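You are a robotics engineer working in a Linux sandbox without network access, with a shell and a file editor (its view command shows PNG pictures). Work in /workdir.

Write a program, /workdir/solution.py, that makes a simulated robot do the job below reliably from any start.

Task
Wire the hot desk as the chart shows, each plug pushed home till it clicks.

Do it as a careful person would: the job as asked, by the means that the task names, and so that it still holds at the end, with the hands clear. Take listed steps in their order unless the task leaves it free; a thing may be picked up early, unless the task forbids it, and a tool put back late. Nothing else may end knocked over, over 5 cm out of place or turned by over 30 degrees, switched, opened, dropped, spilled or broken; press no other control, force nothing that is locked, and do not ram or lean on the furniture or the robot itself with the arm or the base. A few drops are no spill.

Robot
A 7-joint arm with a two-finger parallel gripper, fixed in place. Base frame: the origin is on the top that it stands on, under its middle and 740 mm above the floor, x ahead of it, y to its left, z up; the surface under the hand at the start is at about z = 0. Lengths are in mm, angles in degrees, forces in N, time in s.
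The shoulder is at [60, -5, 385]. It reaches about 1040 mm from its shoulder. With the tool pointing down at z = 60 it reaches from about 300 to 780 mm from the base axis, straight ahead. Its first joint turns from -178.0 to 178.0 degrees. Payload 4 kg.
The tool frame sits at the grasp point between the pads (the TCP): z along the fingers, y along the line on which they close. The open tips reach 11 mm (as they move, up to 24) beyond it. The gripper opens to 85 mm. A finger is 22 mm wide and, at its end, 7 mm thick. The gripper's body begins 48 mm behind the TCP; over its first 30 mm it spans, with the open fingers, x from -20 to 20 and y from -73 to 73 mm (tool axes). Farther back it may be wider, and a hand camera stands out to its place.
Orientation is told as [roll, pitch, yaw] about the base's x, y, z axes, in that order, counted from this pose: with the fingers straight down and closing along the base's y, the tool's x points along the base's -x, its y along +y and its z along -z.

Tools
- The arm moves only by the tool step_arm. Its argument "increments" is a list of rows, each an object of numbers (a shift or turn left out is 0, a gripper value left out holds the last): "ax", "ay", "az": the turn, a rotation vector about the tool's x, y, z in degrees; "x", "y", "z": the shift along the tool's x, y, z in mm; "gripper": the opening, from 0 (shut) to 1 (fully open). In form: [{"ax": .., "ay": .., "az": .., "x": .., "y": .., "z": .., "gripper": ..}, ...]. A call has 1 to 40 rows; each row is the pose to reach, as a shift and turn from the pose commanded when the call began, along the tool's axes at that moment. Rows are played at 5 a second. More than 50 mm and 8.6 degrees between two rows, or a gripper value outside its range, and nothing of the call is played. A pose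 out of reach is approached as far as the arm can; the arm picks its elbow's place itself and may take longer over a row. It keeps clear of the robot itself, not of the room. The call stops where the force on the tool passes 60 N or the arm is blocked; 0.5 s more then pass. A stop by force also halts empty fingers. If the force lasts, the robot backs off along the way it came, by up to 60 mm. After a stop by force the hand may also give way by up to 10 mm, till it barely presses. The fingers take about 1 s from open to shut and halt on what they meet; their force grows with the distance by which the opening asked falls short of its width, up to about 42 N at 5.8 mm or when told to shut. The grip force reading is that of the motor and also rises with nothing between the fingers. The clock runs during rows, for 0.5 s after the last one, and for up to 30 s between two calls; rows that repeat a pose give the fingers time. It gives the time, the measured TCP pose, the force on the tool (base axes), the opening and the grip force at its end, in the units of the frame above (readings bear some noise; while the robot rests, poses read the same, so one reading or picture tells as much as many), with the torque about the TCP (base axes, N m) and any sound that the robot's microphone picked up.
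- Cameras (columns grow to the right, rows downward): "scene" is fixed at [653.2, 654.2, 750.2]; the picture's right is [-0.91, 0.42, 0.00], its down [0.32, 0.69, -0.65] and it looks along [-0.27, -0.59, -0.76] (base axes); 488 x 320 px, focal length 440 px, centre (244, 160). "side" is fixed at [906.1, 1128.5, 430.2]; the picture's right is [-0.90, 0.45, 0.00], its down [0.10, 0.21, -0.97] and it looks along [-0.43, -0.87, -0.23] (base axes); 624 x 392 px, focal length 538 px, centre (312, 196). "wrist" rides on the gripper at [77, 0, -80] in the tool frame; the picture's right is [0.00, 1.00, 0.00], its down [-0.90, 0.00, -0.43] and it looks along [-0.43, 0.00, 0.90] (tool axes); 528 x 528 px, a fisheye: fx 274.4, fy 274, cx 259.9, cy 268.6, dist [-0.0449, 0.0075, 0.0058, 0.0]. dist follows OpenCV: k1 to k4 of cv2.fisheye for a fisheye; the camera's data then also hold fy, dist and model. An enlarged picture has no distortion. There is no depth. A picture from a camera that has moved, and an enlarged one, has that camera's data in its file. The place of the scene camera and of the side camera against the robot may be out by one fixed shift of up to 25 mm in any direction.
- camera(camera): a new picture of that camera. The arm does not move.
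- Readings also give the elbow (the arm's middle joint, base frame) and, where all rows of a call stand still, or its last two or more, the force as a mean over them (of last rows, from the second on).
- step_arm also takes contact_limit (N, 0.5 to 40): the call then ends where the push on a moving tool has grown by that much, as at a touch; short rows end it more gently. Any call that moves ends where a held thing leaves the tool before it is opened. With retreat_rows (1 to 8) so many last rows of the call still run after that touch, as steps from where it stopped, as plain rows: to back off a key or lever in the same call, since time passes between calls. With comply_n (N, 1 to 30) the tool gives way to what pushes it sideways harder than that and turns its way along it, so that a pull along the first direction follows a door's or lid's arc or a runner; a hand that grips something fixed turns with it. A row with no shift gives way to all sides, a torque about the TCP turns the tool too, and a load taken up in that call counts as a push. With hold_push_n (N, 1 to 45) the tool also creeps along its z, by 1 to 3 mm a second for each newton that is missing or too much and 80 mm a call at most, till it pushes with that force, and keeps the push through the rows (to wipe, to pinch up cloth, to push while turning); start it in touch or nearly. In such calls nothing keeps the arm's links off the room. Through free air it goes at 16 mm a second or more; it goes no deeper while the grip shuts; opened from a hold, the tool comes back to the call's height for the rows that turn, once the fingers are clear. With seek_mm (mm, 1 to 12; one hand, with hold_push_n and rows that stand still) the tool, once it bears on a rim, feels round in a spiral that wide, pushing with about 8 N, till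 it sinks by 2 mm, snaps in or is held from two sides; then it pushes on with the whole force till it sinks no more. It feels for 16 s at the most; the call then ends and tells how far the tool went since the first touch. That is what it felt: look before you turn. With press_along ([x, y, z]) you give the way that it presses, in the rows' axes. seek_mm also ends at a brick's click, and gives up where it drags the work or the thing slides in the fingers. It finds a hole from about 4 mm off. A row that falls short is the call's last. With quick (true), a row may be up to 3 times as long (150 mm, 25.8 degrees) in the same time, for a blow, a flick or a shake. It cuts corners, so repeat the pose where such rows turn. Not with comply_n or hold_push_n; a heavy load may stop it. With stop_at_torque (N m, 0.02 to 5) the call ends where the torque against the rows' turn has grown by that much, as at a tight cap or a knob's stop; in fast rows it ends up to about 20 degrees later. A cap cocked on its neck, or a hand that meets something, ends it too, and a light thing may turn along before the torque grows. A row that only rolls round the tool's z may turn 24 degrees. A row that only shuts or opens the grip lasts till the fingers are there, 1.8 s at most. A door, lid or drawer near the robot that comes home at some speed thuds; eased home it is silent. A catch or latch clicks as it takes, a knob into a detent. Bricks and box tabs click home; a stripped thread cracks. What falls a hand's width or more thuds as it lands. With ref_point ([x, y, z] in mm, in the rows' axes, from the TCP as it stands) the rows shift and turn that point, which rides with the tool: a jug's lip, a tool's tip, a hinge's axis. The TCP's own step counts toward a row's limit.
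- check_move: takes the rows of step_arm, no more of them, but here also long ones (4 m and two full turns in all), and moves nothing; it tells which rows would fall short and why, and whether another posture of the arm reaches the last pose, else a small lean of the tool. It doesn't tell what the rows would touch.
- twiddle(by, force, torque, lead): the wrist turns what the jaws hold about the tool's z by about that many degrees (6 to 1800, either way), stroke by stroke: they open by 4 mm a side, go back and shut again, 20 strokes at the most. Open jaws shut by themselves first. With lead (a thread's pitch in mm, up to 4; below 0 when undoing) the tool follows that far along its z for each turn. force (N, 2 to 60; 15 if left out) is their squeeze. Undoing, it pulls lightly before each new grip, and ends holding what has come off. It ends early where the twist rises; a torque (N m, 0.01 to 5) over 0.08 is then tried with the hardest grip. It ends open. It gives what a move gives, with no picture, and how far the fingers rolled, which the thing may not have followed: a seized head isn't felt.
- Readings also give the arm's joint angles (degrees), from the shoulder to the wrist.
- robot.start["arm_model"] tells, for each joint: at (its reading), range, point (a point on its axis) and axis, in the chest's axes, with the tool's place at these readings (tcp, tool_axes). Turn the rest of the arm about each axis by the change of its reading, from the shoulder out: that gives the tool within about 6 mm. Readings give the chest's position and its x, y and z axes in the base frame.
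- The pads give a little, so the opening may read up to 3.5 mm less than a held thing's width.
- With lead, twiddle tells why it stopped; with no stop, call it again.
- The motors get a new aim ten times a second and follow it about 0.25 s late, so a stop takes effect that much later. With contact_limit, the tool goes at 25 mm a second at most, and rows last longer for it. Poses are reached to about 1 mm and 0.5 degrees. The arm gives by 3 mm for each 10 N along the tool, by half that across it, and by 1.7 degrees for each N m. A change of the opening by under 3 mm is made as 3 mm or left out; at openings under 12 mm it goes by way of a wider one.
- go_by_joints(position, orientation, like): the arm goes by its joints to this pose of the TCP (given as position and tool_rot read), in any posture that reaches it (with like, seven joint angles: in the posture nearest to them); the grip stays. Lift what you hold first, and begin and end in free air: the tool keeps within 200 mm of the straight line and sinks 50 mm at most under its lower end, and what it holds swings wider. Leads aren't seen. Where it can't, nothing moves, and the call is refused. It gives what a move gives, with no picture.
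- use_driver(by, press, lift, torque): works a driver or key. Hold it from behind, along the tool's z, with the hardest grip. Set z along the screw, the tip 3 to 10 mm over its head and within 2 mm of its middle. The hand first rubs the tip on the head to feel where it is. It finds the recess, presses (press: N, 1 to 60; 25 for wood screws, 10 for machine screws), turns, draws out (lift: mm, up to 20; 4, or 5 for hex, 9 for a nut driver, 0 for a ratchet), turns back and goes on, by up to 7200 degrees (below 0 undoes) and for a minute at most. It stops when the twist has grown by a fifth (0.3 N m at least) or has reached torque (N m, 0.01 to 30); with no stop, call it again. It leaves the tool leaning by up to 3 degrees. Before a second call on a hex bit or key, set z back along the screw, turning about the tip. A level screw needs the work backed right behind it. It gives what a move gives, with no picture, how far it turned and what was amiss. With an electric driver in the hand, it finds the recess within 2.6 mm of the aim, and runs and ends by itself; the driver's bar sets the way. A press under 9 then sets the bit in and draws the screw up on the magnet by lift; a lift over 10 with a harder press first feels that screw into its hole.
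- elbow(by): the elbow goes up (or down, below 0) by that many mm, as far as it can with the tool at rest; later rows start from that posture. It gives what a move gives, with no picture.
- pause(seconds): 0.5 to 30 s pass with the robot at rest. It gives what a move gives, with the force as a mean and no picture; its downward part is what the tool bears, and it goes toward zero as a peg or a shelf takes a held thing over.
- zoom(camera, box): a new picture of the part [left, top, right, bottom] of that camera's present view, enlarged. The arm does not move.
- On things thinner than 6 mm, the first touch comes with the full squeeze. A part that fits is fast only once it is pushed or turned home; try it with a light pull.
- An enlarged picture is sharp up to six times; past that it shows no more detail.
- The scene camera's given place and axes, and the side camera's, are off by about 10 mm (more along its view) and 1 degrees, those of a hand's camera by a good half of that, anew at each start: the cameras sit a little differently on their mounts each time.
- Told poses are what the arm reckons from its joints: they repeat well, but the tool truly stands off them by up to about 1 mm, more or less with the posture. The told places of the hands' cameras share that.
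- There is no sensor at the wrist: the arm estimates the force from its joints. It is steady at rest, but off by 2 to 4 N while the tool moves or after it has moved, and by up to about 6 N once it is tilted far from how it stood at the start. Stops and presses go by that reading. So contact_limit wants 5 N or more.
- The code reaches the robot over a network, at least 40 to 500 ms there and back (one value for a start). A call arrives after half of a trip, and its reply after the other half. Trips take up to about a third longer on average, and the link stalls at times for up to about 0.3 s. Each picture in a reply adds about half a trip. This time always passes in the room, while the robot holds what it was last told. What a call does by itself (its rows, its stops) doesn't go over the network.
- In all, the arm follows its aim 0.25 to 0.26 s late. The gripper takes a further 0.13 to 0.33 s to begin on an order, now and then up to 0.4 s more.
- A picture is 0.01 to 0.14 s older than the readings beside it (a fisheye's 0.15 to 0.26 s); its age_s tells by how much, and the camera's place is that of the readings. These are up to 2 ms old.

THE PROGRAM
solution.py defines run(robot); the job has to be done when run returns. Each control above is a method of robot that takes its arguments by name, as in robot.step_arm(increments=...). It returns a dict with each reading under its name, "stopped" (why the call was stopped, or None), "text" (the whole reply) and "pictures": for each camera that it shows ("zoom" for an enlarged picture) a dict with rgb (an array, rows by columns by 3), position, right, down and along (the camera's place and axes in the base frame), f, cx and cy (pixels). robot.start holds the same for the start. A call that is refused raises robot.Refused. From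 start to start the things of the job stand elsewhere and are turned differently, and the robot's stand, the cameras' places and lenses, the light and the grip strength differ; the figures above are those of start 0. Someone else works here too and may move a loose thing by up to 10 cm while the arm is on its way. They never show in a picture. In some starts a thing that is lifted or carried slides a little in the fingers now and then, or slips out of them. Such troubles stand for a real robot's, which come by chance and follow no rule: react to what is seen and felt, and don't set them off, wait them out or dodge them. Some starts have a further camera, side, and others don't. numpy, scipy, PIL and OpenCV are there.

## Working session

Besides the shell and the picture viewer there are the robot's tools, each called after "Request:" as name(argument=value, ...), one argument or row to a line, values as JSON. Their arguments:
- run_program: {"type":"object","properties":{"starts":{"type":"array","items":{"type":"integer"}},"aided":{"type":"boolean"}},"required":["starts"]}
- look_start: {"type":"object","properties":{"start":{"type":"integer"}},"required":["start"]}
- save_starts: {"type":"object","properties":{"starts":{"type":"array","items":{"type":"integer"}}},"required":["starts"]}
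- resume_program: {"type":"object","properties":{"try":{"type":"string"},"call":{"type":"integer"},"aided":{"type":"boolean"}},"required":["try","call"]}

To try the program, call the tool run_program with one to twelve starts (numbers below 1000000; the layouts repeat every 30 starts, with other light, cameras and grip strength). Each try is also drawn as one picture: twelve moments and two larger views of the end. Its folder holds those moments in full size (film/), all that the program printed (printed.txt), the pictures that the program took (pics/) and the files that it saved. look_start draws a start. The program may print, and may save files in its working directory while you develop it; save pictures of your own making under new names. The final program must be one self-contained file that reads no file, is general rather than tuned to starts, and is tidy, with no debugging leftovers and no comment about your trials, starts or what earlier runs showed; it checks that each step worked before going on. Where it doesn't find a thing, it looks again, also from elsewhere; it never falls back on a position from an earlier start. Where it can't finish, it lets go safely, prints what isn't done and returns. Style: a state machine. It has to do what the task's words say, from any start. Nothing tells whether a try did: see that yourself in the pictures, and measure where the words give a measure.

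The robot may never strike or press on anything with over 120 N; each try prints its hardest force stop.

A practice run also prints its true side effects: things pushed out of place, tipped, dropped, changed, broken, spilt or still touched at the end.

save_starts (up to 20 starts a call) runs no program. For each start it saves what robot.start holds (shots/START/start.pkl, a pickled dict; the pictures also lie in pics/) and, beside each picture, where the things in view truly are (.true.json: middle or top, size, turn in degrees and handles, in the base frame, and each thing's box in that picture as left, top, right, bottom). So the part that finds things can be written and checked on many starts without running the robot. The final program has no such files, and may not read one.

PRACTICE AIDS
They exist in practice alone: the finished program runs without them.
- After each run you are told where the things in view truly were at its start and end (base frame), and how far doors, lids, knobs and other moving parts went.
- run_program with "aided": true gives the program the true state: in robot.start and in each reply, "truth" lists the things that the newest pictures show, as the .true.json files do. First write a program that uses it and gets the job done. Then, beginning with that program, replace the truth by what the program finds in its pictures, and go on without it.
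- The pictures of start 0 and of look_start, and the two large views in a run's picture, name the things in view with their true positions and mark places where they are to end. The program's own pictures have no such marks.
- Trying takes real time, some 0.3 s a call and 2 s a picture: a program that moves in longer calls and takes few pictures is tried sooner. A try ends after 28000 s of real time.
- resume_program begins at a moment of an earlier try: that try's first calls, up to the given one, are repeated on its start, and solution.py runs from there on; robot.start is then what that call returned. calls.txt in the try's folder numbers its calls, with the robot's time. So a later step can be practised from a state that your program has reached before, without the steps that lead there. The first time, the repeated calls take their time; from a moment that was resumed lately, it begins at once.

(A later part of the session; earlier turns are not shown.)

View /workdir/runs/020_start12/film.png

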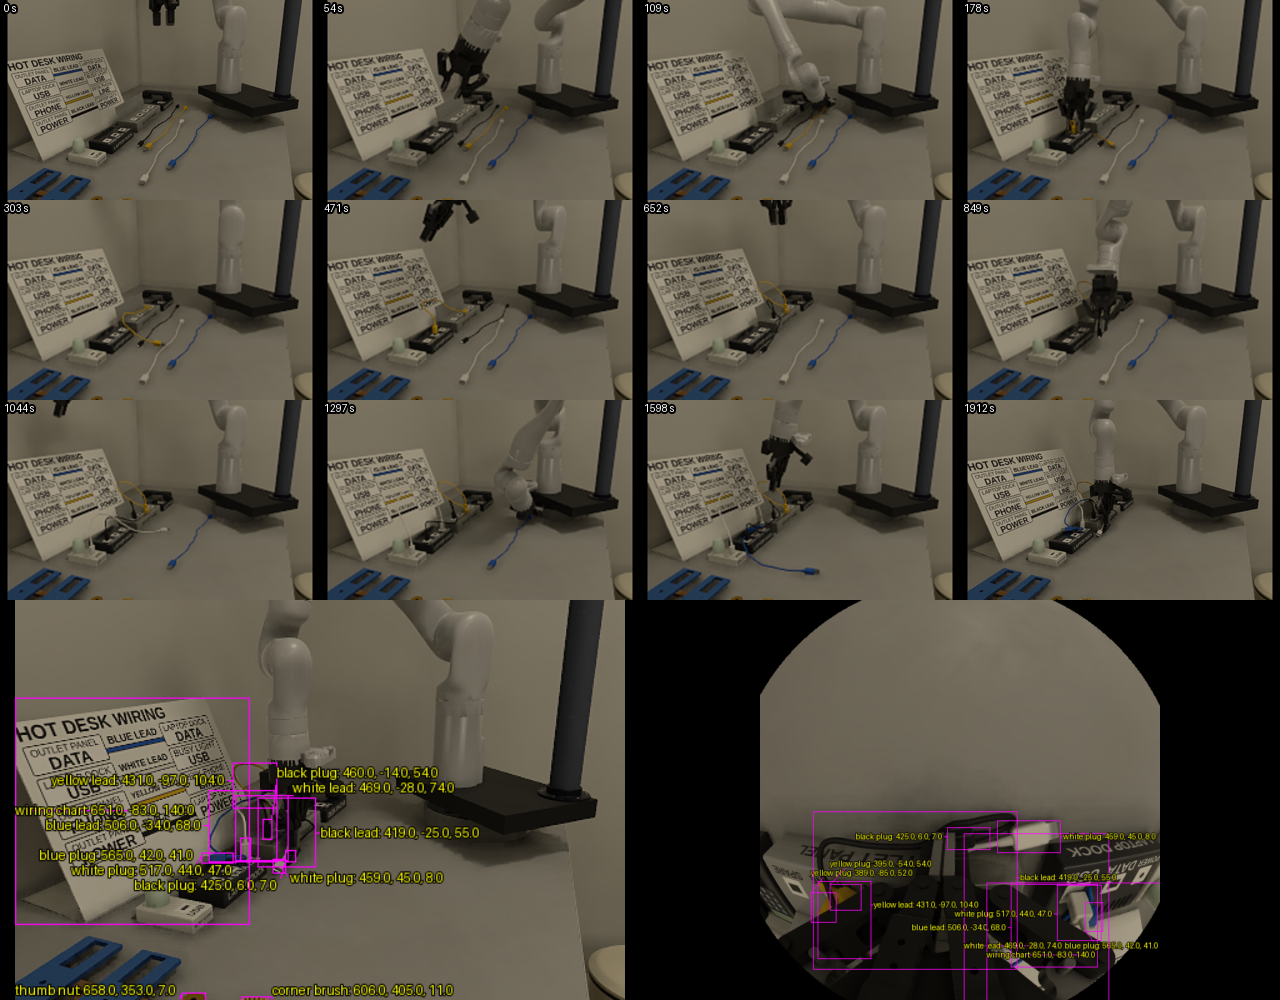

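```bash
cd /workdir && ls && wc -l src/*.py && cat src/a_geom.py src/b_arm.py
```

```text
__pycache__
an1.py
an2.py
an3.py
an4.py
an5.py
base.py
build.sh
cal0.pkl
ex1.py
ex2.py
ex3.py
ex4.py
ex5.py
ex6.py
ex7.py
ex8.py
exb.py
kin.py
lg.sh
lib.py
mont.py
pics
res.sh
rows.pkl
runs
shots
show.py
solution.py
src
start0
t1.py
t10.py
t11.py
t12.py
t2.py
t3.py
t4.py
t5.py
t6.py
t7.py
t8.py
t9.py
v
  187 src/a_geom.py
  392 src/b_arm.py
  132 src/c_sockets.py
  267 src/d_plugs.py
   48 src/dev_collect.py
   54 src/dev_log.py
    2 src/dev_x.py
  135 src/e_plan.py
  621 src/f_job.py
 1838 total
"""Wire the hot desk: find the sockets and the leads, then push every plug home.

Lengths are in mm and angles in degrees.  A pose is a 4 x 4 matrix in the base frame.
"""
from collections import namedtuple
from functools import lru_cache
from itertools import islice, product

import cv2
import numpy as np
from numpy.lib.stride_tricks import sliding_window_view
from scipy import ndimage
from scipy.optimize import least_squares
from scipy.spatial.transform import Rotation

# ------------------------------------------------------------------ the job

# Sizes are (length, width, thickness); the body's edges are rounded, the nose's tip chamfered.
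Kind = namedtuple("Kind", "body nose rounding chamfer")
KINDS = {
    "modular": Kind((26.0, 15.0, 13.0), (13.0, 11.7, 8.0), 2.5, 1.5),
    "usb": Kind((26.0, 16.0, 10.0), (9.0, 12.0, 4.5), 2.5, 1.0),
    "barrel": Kind((26.0, 12.0, 12.0), (10.0, 5.5, 5.5), 2.5, 2.5),
}
BOOT_LENGTH, BOOT_RADII = 10.0, (3.8, 2.6)

# The sockets stand in one row: kind, distance along the row, height over the desk.
Port = namedtuple("Port", "kind along height")
PORTS = {
    "light USB": Port("usb", 0, 24),
    "dock POWER": Port("barrel", 75, 32),
    "dock DATA": Port("modular", 120, 32),
    "dock USB": Port("usb", 165, 32),
    "panel POWER": Port("barrel", 250, 40),
    "panel DATA": Port("modular", 300, 40),
    "panel PHONE": Port("modular", 350, 40),
    "panel SPARE": Port("modular", 400, 40),
    "phone LINE": Port("modular", 502, 30),
}
HOLES = {"modular": (13.6, 9.6), "usb": (13.8, 6.3), "barrel": (7.2, 7.2)}
PLATE = (24.6, 22.6)

# The wiring chart.
CHART = {
    "blue": ("panel DATA", "dock DATA"),
    "white": ("dock USB", "light USB"),
    "yellow": ("panel PHONE", "phone LINE"),
    "black": ("panel POWER", "dock POWER"),
}


def kind_of(colour):
    return KINDS[PORTS[CHART[colour][0]].kind]


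class Setback(Exception):
    """A step did not work."""


# ------------------------------------------------------------------ geometry

UP = np.array([0.0, 0.0, 1.0])
TOOL_DOWN = np.diag([-1.0, 1.0, -1.0])


def unit(v):
    v = np.asarray(v, float)
    return v / np.linalg.norm(v, axis=-1, keepdims=True)


def level(angle):
    """The horizontal direction at this bearing."""
    return np.array([np.cos(np.radians(angle)), np.sin(np.radians(angle)), 0.0])


def bearing(v):
    return np.degrees(np.arctan2(v[1], v[0]))


def wrap(angle):
    return (angle + 180.0) % 360.0 - 180.0


def turn(vector):
    return Rotation.from_rotvec(np.array(vector, float), degrees=True).as_matrix()


def turn_vector(matrix):
    return Rotation.from_matrix(matrix).as_rotvec(degrees=True)


def pose(place=(0, 0, 0), axes=None):
    T = np.eye(4)
    T[:3, 3] = place
    if axes is not None:
        T[:3, :3] = axes
    return T


def frame(place, x, z):
    """The pose with this x axis, and its z axis as near to z as can be."""
    x = unit(x)
    y = unit(np.cross(z, x))
    return pose(place, np.column_stack([x, y, np.cross(x, y)]))


def inverse(T):
    return pose(-T[:3, :3].T @ T[:3, 3], T[:3, :3].T)


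def place_in(T, points):
    return np.asarray(points, float) @ T[:3, :3].T + T[:3, 3]


def shifted(T, by):
    return pose(T[:3, 3] + by, T[:3, :3])


def gap(A, B):
    """Distance and angle between two poses."""
    cosine = (np.trace(A[:3, :3].T @ B[:3, :3]) - 1) / 2
    return np.linalg.norm(A[:3, 3] - B[:3, 3]), np.degrees(np.arccos(np.clip(cosine, -1, 1)))


def between(A, B, mm, degrees):
    """Evenly spaced poses from A (left out) to B."""
    distance, angle = gap(A, B)
    count = max(1, int(np.ceil(max(distance / mm, angle / degrees))))
    parts = np.arange(1, count + 1)[:, None] / count
    turns = turn(parts * turn_vector(A[:3, :3].T @ B[:3, :3]))
    places = A[:3, 3] + parts * (B[:3, 3] - A[:3, 3])
    return [pose(p, A[:3, :3] @ R) for p, R in zip(places, turns)]


def chain(keys):
    """Closely spaced poses through these."""
    return keys[:1] + [T for A, B in zip(keys, keys[1:]) for T in between(A, B, 30, 10)]


def pose_of(reply):
    axes = Rotation.from_euler("xyz", reply["tool_rot"], degrees=True).as_matrix()
    return pose(reply["position"], axes @ TOOL_DOWN)


class View:
    """A picture with the pose of its camera (x right, y down, z along)."""

    def __init__(self, picture, correction=None):
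        self.rgb = picture["rgb"]
        axes = np.column_stack([picture["right"], picture["down"], picture["along"]])
        self.told = pose(picture["position"], Rotation.from_matrix(axes).as_matrix())
        self.pose = self.told if correction is None else correction @ self.told
        self.focal = np.array([picture["f"], picture.get("fy", picture["f"])])
        self.centre = np.array([picture["cx"], picture["cy"]])
        self.fisheye = picture["dist"] if picture.get("model") == "fisheye" else None

    @property
    def eye(self):
        return self.pose[:3, 3]

    def pixels(self, points):
        p = (np.asarray(points, float) - self.eye) @ self.pose[:3, :3]
        if self.fisheye is None:
            scale = 1 / np.maximum(p[..., 2], 1e-3)
        else:
            radius = np.maximum(np.hypot(p[..., 0], p[..., 1]), 1e-9)
            t = np.arctan2(radius, p[..., 2])
            scale = t * np.polyval([*self.fisheye[::-1], 1.0], t * t) / radius
        return self.centre + self.focal * p[..., :2] * scale[..., None]

    def shows(self, points, border=2):
        uv = self.pixels(points)
        return np.all((uv > border) & (uv < np.array(self.rgb.shape[1::-1]) - border), axis=-1)

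    def colours(self, points, image=None):
        """The picture's colours at a two-dimensional array of points."""
        uv = (self.pixels(points) - 0.5).astype(np.float32)
        image = self.rgb.astype(np.float32) if image is None else image
        return cv2.remap(image, uv[..., 0], uv[..., 1], cv2.INTER_LINEAR,
                         borderMode=cv2.BORDER_REPLICATE)


def lattice(T, xs, ys):
    """Points in the x-y plane of a pose: rows follow ys, columns xs."""
    return T[:3, 3] + xs[None, :, None] * T[:3, 0] + ys[:, None, None] * T[:3, 1]


# ------------------------------------------------------------------ what must not be touched

FINGER_TIP = 24.0     # how far the nearly shut fingers reach beyond the TCP
FINGER_HALF = 11.0    # half of a finger's width
FULL_OPENING = 85.0
CORD_HEIGHT = 150.0   # the empty hand travels above the arches of the plugged cords


def tip_height(tools):
    return tools[..., 2, 3] + FINGER_TIP * tools[..., 2, 2]


def backed(tool, back, up):
    return shifted(tool, up * UP - back * tool[:3, 2])


def ways_out(tool, height):
    """Poses with the finger tips at a height that lie above or behind a pose of the tool."""
    rise = max(0.0, height - tip_height(tool))
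    upright = pose(tool[:3, 3], tool[:3, :3] @ turn(40 * np.cross(UP, -tool[2, :3])))
    backs = [backed(tool, share * rise, 0) for share in (0.4, 1.0, 0.0, 1.5)] + [upright]
    return [backed(T, 0, max(0.0, height - tip_height(T))) for T in backs]


def hand_balls(opening):
    """Balls (x, y, z, radius) in the tool frame that outline the hand."""
    pad = opening / 2
    finger = [(11, pad, 24), (11, pad + 7, 24), (11, pad + 7, 5), (7, pad + 14, 16),
              (7, pad + 14, 2), (11, pad + 14, -13), (13, pad + 22, -17), (13, pad + 30, -19),
              (13, pad + 33, -25), (14, pad / 2 + 48, -45), (14, 67, -68), (20, 25, -48),
              (20, 42, -85)]
    balls = [(i * x, j * y, z, 0) for x, y, z in finger for i in (-1, 1) for j in (-1, 1)]
    camera = [(66, -90), (90, -77), (102, -102), (79, -116)]
    balls += [(x, y, z, 0) for x, z in camera for y in (-15, 15)]
    balls += [(-54, y, z, 0) for y in (-22, 0, 22) for z in (-78, -122)]
    balls += [(68, y, -148, 16) for y in (-33, 0, 33)]
    balls += [(0, 0, z, 40) for z in (-120, -150, -185)]
    balls += [(0, 0, z, 47) for z in (-225, -265, -310)]
    return np.array(balls, float)


class Room:
    """Boxes around the robot's stand, and later around what stands on the desk."""

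    def __init__(self):
        self.boxes = {}
        base = np.eye(4)
        self.add("stand", base, (-75, 133), (-126, 214), (67, 102))
        for angle in (0, 30, 60):
            self.add(f"stand's foot {angle}", pose(axes=turn([0, 0, angle])),
                     (-88, 88), (-88, 88), (0, 67))
        self.add("arm's column", base, (8, 112), (-55, 55), (100, 430))
        self.add("stand's pole", base, (-85, -10), (122, 198), (100, 1500))

    def add(self, name, T, *spans):
        spans = np.array(spans, float)
        self.boxes[name] = (T[:3, :3], place_in(T, spans.mean(axis=1)), np.ptp(spans, axis=1) / 2)
        self.axes, self.middles, self.halves = map(np.array, zip(*self.boxes.values()))

    def furnish(self, row):
        """The row's frame has x along the sockets and y towards the back of the desk."""
        self.add("light", row, (-24, 25), (-29, 66), (0, 25))
        self.add("light's dome", row, (-19, 19), (26, 64), (0, 70))
        self.add("dock", row, (53, 187), (-29, 54), (0, 33))
        self.add("panel", row, (226, 430), (-28, 48), (0, 41))
        self.add("panel's lid", row, (226, 430), (42, 55), (0, 64))
        self.add("top of the lid", row, (226, 430), (48, 58), (0, 86))
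        self.add("phone", row, (462, 590), (-29, 120), (0, 31))
        self.add("phone's keys", row, (470, 545), (30, 120), (0, 38))
        self.add("handset", row, (548, 592), (-25, 125), (0, 65))
        for step in range(4):
            self.add(f"chart {step}", row, (-60, 620), (80 + 22 * step, 380), (0, 73 * (step + 1)))
        self.add("low things beside", row, (-400, -108), (-240, 380), (0, 25))
        self.add("tall things beside", row, (-600, -130), (40, 380), (0, 300))
        self.add("back wall", row, (-1000, 1200), (340, 600), (0, 2000))
        self.add("side wall", row, (890, 1200), (-1000, 600), (0, 2000))

    def distance(self, points):
        """Signed distance from each point to the nearest box."""
        local = np.einsum("...bi,bij->...bj", points[..., None, :] - self.middles, self.axes)
        beyond = np.abs(local) - self.halves
        outside = np.linalg.norm(np.maximum(beyond, 0), axis=-1)
        return (outside + np.minimum(beyond.max(axis=-1), 0)).min(axis=-1)

    def blocks(self, target, eye):
        """Whether a box stands in the line of sight."""
        return self.distance(np.linspace(target + 30 * unit(eye - target), eye, 20)).min() < 0

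    def hidden(self, eye, plane, xs, ys):
        """Which points of a lattice lie in or behind a box, as seen from the eye."""
        mask = np.zeros((len(ys), len(xs)), np.uint8)
        signs = np.array(list(product((-1, 1), repeat=3)))
        eye = place_in(inverse(plane), eye)
        for axes, middle, half in self.boxes.values():
            corners = place_in(inverse(plane), middle + (signs * half) @ axes.T)
            if corners[:, 2].max() > 0:
                heights = np.clip(corners[:, 2:], 0, 0.9 * eye[2])
                shadow = eye[:2] + (corners[:, :2] - eye[:2]) * eye[2] / (eye[2] - heights)
                shadow = (shadow - [xs[0], ys[0]]) / (xs[1] - xs[0])
                cv2.fillConvexPoly(mask, cv2.convexHull(shadow.astype(np.int32)), 1)
        return mask > 0

    def hand_clearance(self, poses, opening, desk=True):
        """Least free space around the hand at each of the poses."""
        poses = np.asarray(poses)
        balls = hand_balls(opening)
        points = balls[:, :3] @ poses[..., :3, :3].swapaxes(-1, -2) + poses[..., None, :3, 3]
        free = self.distance(points)
        height = points[..., 2] + (0 if desk else 100 * (balls[:, 2] > 0))
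        return (np.minimum(free, height) - balls[:, 3]).min(axis=-1)

    def arm_clearance(self, elbows, wrists):
        balls = np.stack([0.4 * SHOULDER + 0.6 * elbows, elbows, 0.67 * elbows + 0.33 * wrists,
                          0.33 * elbows + 0.67 * wrists], axis=-2)
        return (self.distance(balls) - [52, 68, 52, 48]).min(axis=-1)


# ------------------------------------------------------------------ postures of the arm

SHOULDER = np.array([60.0, 0.0, 385.0])
UPPER_ARM, FOREARM, HAND = 420.8, 314.4, 309.5
JOINT_LOW = np.array([-150.0, 3, -170, 18, -170, -110, -170])
JOINT_HIGH = np.array([150.0, 120, 170, 141, 170, 110, 170])
SWIVELS = np.radians(np.arange(-80.0, 81.0, 5.0))
WRIST_TO_TOOL = np.diag([-1.0, -1.0, 1.0])


def about(axis, angles):
    """Rotation matrices about the y (1) or z (2) axis; the angles are in radians."""
    i, j = (axis + 1) % 3, (axis + 2) % 3
    M = np.zeros(np.shape(angles) + (3, 3))
    M[..., axis, axis] = 1
    M[..., i, i] = M[..., j, j] = np.cos(angles)
    M[..., j, i] = np.sin(angles)
    M[..., i, j] = -M[..., j, i]
    return M


def forward(joints):
    """Tool poses, elbows and wrists for rows of joint angles."""
    q = np.radians(joints).T
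    M = about(2, q[0]) @ about(1, q[1])
    elbows = SHOULDER + UPPER_ARM * M[..., 2]
    M = M @ about(2, -q[2]) @ about(1, q[3])
    wrists = elbows + FOREARM * M[..., 2]
    M = M @ about(2, -q[4]) @ about(1, q[5]) @ about(2, -q[6]) @ WRIST_TO_TOOL
    poses = np.tile(np.eye(4), (len(joints), 1, 1))
    poses[:, :3, :3], poses[:, :3, 3] = M, wrists + HAND * M[..., 2]
    return poses, elbows, wrists


def postures(T, room):
    """Joint angles that reach a pose, with a cost for each; it is infinite if they won't do."""
    wrist = T[:3, 3] - HAND * T[:3, 2] - SHOULDER
    reach = np.linalg.norm(wrist)
    if not 200 < reach < UPPER_ARM + FOREARM:
        return np.zeros((2 * len(SWIVELS), 7)), np.full(2 * len(SWIVELS), np.inf)
    line = wrist / reach
    above = unit(UP - line * line[2])
    foot = (UPPER_ARM ** 2 + reach ** 2 - FOREARM ** 2) / (2 * reach)
    out = np.outer(np.cos(SWIVELS), above) + np.outer(np.sin(SWIVELS), np.cross(above, line))
    elbows = foot * line + np.sqrt(UPPER_ARM ** 2 - foot ** 2) * out
    q1, q2 = np.arctan2(elbows[:, 1], elbows[:, 0]), np.arccos(elbows[:, 2] / UPPER_ARM)
    M = about(2, q1) @ about(1, q2)
    fore = np.einsum("nji,nj->ni", M, unit(wrist - elbows))
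    q3, q4 = -np.arctan2(fore[:, 1], fore[:, 0]), np.arccos(fore[:, 2])
    W = (M @ about(2, -q3) @ about(1, q4)).transpose(0, 2, 1) @ T[:3, :3] @ WRIST_TO_TOOL
    q5, q7 = -np.arctan2(W[:, 1, 2], W[:, 0, 2]), -np.arctan2(W[:, 2, 1], -W[:, 2, 0])
    q6 = np.arccos(np.clip(W[:, 2, 2], -1, 1))
    q = np.degrees(np.column_stack([q1, q2, q3, q4, q5, q6, q7]))
    q = np.vstack([q, wrap(q * [1, 1, 1, 1, 1, -1, 1] + [0, 0, 0, 0, 180, 0, 180])])
    margin = np.minimum(q - JOINT_LOW, JOINT_HIGH - q)
    free = np.tile(room.arm_clearance(elbows + SHOULDER, wrist + SHOULDER), 2)
    cost = (np.clip(1 - margin / [15, 15, 15, 8, 20, 12, 20], 0, 1) ** 2).sum(axis=1)
    cost += np.clip(1 - free / 100, 0, 1) ** 2 + 0.3 * np.tile(SWIVELS, 2) ** 2
    cost[(margin.min(axis=1) < 0) | (free < 20)] = np.inf
    return q, cost


def joint_path(poses, room, start=None):
    """The cheapest continuous run of postures through the poses: (cost, joints)."""
    limit = np.array([22, 14, 22, 16, 45, 18, 45])
    q, total = postures(poses[0], room)
    if start is not None:
        change = np.abs(q - start) / limit
        total = np.where(change.max(axis=1) < 1, total + (change ** 2).sum(axis=1), np.inf)
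    stages, parents = [q], []
    for T in poses[1:]:
        if not np.isfinite(total).any():
            break
        q, cost = postures(T, room)
        change = np.abs(q[:, None] - stages[-1][None]) / limit
        steps = np.where(change.max(axis=2) < 1, (change ** 2).sum(axis=2), np.inf) + total
        parents.append(steps.argmin(axis=1))
        total = steps.min(axis=1) + cost
        stages.append(q)
    index = total.argmin()
    if not np.isfinite(total[index]):
        return np.inf, None
    cost, joints = total[index], [stages[-1][index]]
    for q, parent in zip(stages[-2::-1], parents[::-1]):
        index = parent[index]
        joints.append(q[index])
    return cost, np.array(joints[::-1])


def joint_line(a, b, step=6.0):
    return np.linspace(a, b, 2 + int(np.abs(b - a).max() / step))


# ------------------------------------------------------------------ the arm

class Arm:
    """Moves the arm, takes the hand camera's pictures and keeps the latest readings."""

    def __init__(self, robot):
        self.robot = robot
        self.room = Room()
        self.sounds = []
        self.note(robot.start)
        self.wide = View(robot.start["pictures"]["wrist"])
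        self.mount = inverse(self.pose) @ self.wide.told
        self.mount_error = np.eye(4)   # of the camera's told pose, in the tool's frame
        self.drift = np.zeros(3)       # of the camera's told place, in the base frame

    def note(self, reply):
        self.pose = pose_of(reply)
        self.joints = np.array(reply["joint angles"], float)
        self.opening = reply["gripper_width"]
        self.force = np.array(reply.get("mean force", reply["force"]), float)
        self.stopped = reply["stopped"]
        if reply.get("heard"):
            self.sounds.append(str(reply["heard"]))
        return reply

    def heard(self, sound, since):
        return any(sound in entry for entry in self.sounds[since:])

    def play(self, poses, opening=None, **options):
        """One call of step_arm through these poses, reckoned from the measured pose."""
        rows = []
        for T in poses:
            step = inverse(self.pose) @ T
            values = [*step[:3, 3], *turn_vector(step[:3, :3])]
            rows.append(dict(zip(("x", "y", "z", "ax", "ay", "az"), map(float, values))))
            if opening is not None:
                rows[-1]["gripper"] = float(opening / FULL_OPENING)
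        return self.note(self.robot.step_arm(increments=rows, **options))

    def move(self, T, mm=20.0, **options):
        """Go straight to a pose near by.  Tells whether the hand got there."""
        poses = between(self.pose, T, mm, 6.0)
        for first in range(0, len(poses), 38):
            part = poses[first:first + 38]
            self.play(part + part[-1:], **options)
            if self.stopped:
                return False
        distance, angle = gap(self.pose, T)
        return distance < 4 and angle < 2.5

    def settle(self, T):
        """Take out the small error that a move leaves."""
        for _ in range(3):
            distance, angle = gap(self.pose, T)
            if distance < 0.4 and angle < 0.3:
                return
            if not self.move(T):
                raise Setback("the hand does not reach its pose")

    def fingers(self, opening):
        self.play([self.pose] * 5, opening)

    def follow(self, joints):
        """Go through a run of postures, in as few straight joint moves as keep to it."""
        joints = np.vstack([self.joints, joints])
        poses = forward(joints)[0]
        here = 0
        while here < len(joints) - 1:
            there = here + 1
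            while there + 1 < len(joints) and self.keeps_to(joints[here:there + 2]):
                there += 1
            T = poses[there]
            angles = Rotation.from_matrix(T[:3, :3] @ TOOL_DOWN).as_euler("xyz", degrees=True)
            try:
                self.note(self.robot.go_by_joints(position=T[:3, 3].tolist(),
                                                  orientation=angles.tolist(),
                                                  like=joints[there].tolist()))
            except self.robot.Refused:
                self.move(T)
            if self.stopped or gap(self.pose, T)[0] > 12:
                raise Setback(f"the arm was held up on its way ({self.stopped})")
            here = there

    @staticmethod
    def keeps_to(joints):
        if np.abs(joints[-1] - joints[0]).max() > 70:
            return False
        way = np.r_[0, np.cumsum(np.linalg.norm(np.diff(joints, axis=0), axis=1))]
        straight = joints[0] + np.outer(way / max(way[-1], 1e-6), joints[-1] - joints[0])
        planned, taken = forward(joints)[0], forward(straight)[0]
        probes = np.array([[0, 0, FINGER_TIP, 1], [90, 0, -90, 1], [0, 0, -HAND, 1]]).T
        sag = min(taken[0, 2, 3], taken[-1, 2, 3]) - taken[:, 2, 3].min()
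        return np.linalg.norm((planned - taken) @ probes, axis=1).max() < 14 and sag < 35

    def is_free(self, joints):
        """Whether the empty hand can cross the desk through these postures."""
        poses, elbows, wrists = forward(joints)
        free = self.room.hand_clearance(poses, 40.0)
        tips = tip_height(poses)
        ends = np.minimum(np.arange(len(joints)), np.arange(len(joints))[::-1])
        return (np.all(free > np.minimum(min(free[0], free[-1]) - 2 + 4 * ends, 30))
                and tips.min() > min(tips[0], tips[-1], CORD_HEIGHT) - 10
                and self.room.arm_clearance(elbows, wrists).min() > 15)

    def raised(self, joints, height):
        """Postures that lift the finger tips from a posture to a height, or None."""
        T = forward(joints[None])[0][0]
        if tip_height(T) > height - 5:
            return joints[None]
        for out in ways_out(T, height):
            poses = chain([T, out])
            free = self.room.hand_clearance(poses, 30.0)
            path = joint_path(poses, self.room, joints)[1]
            if path is not None and free.min() > min(free[0] - 2, 15):
                return path
        return None

    def route(self, goal):
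        """Postures that take the empty hand to a posture, or None."""
        for height in (CORD_HEIGHT, 230, 320, 420, 80, 0):
            out, back = self.raised(self.joints, height), self.raised(goal, height)
            if out is None or back is None:
                continue
            for bend in (0, 15, 35):
                middle = (out[-1] + back[-1]) / 2 - [0, bend, 0, bend / 2, 0, 0, 0]
                middle = np.clip(middle, JOINT_LOW, JOINT_HIGH)
                across = np.vstack([joint_line(out[-1], middle), joint_line(middle, back[-1])])
                if self.is_free(across):
                    return np.vstack([out, across, back[::-1], goal])
        return None

    def travel(self, goals):
        """Take the empty hand to the first of these postures that it can get to."""
        for goal in goals:
            joints = self.route(goal)
            if joints is not None:
                return self.follow(joints)
        raise Setback("no free way for the arm")

    def aim(self, target, outwards, distance, above_axis, headings=None, near=None):
        """Put the camera at a distance from a target, which shows so many degrees over its axis.

        The outward directions come in order of preference.  Headings are the allowed bearings
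        of the picture's top.  The posture keeps close to the joint angles near.
        """
        headings = np.arange(0, 360, 20) if headings is None else headings
        near = self.joints if near is None else near
        options = []
        for rank, outward in enumerate(unit(outwards)):
            if len(options) > 12 or self.room.blocks(target, target + distance * outward):
                continue
            for top in headings:
                camera = frame(target + distance * outward, np.cross(level(top), outward), -outward)
                T = camera @ pose(axes=turn([-above_axis, 0, 0])) @ inverse(self.mount)
                q, cost = postures(T, self.room)
                if np.isfinite(cost).any() and self.room.hand_clearance(T, 40.0) > 25:
                    cost = cost + np.linalg.norm(q - near, axis=1) / 120 + 0.7 * rank
                    options += [(cost[i], q[i]) for i in np.argsort(cost)[:2] if cost[i] < np.inf]
        self.travel([q for _, q in sorted(options, key=lambda option: option[0])[:10]])
        self.rest()

    def rest(self):
        self.note(self.robot.pause(seconds=0.6))

    def correction(self):
        """Takes the camera's told pose to its true one, with the hand where it is now."""
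        return self.pose @ self.mount_error @ inverse(shifted(self.pose, self.drift))

    def zoom(self, target, radius):
        """An enlarged picture of what lies within a radius of a target."""
        self.wide.pose = self.pose @ self.mount_error @ self.mount
        size = np.array(self.wide.rgb.shape[1::-1])
        angle = np.arctan2(radius, np.linalg.norm(target - self.wide.eye))
        half = np.clip(self.wide.focal[0] * angle, size[0] / 12, size[0] / 3)
        middle = np.clip(self.wide.pixels(target), half + 1, size - half - 1)
        reply = self.robot.zoom(camera="wrist", box=[*map(float, middle - half),
                                                     *map(float, middle + half)])
        view = View(reply["pictures"]["zoom"], self.correction())
        view.hand = self.pose
        return view
```

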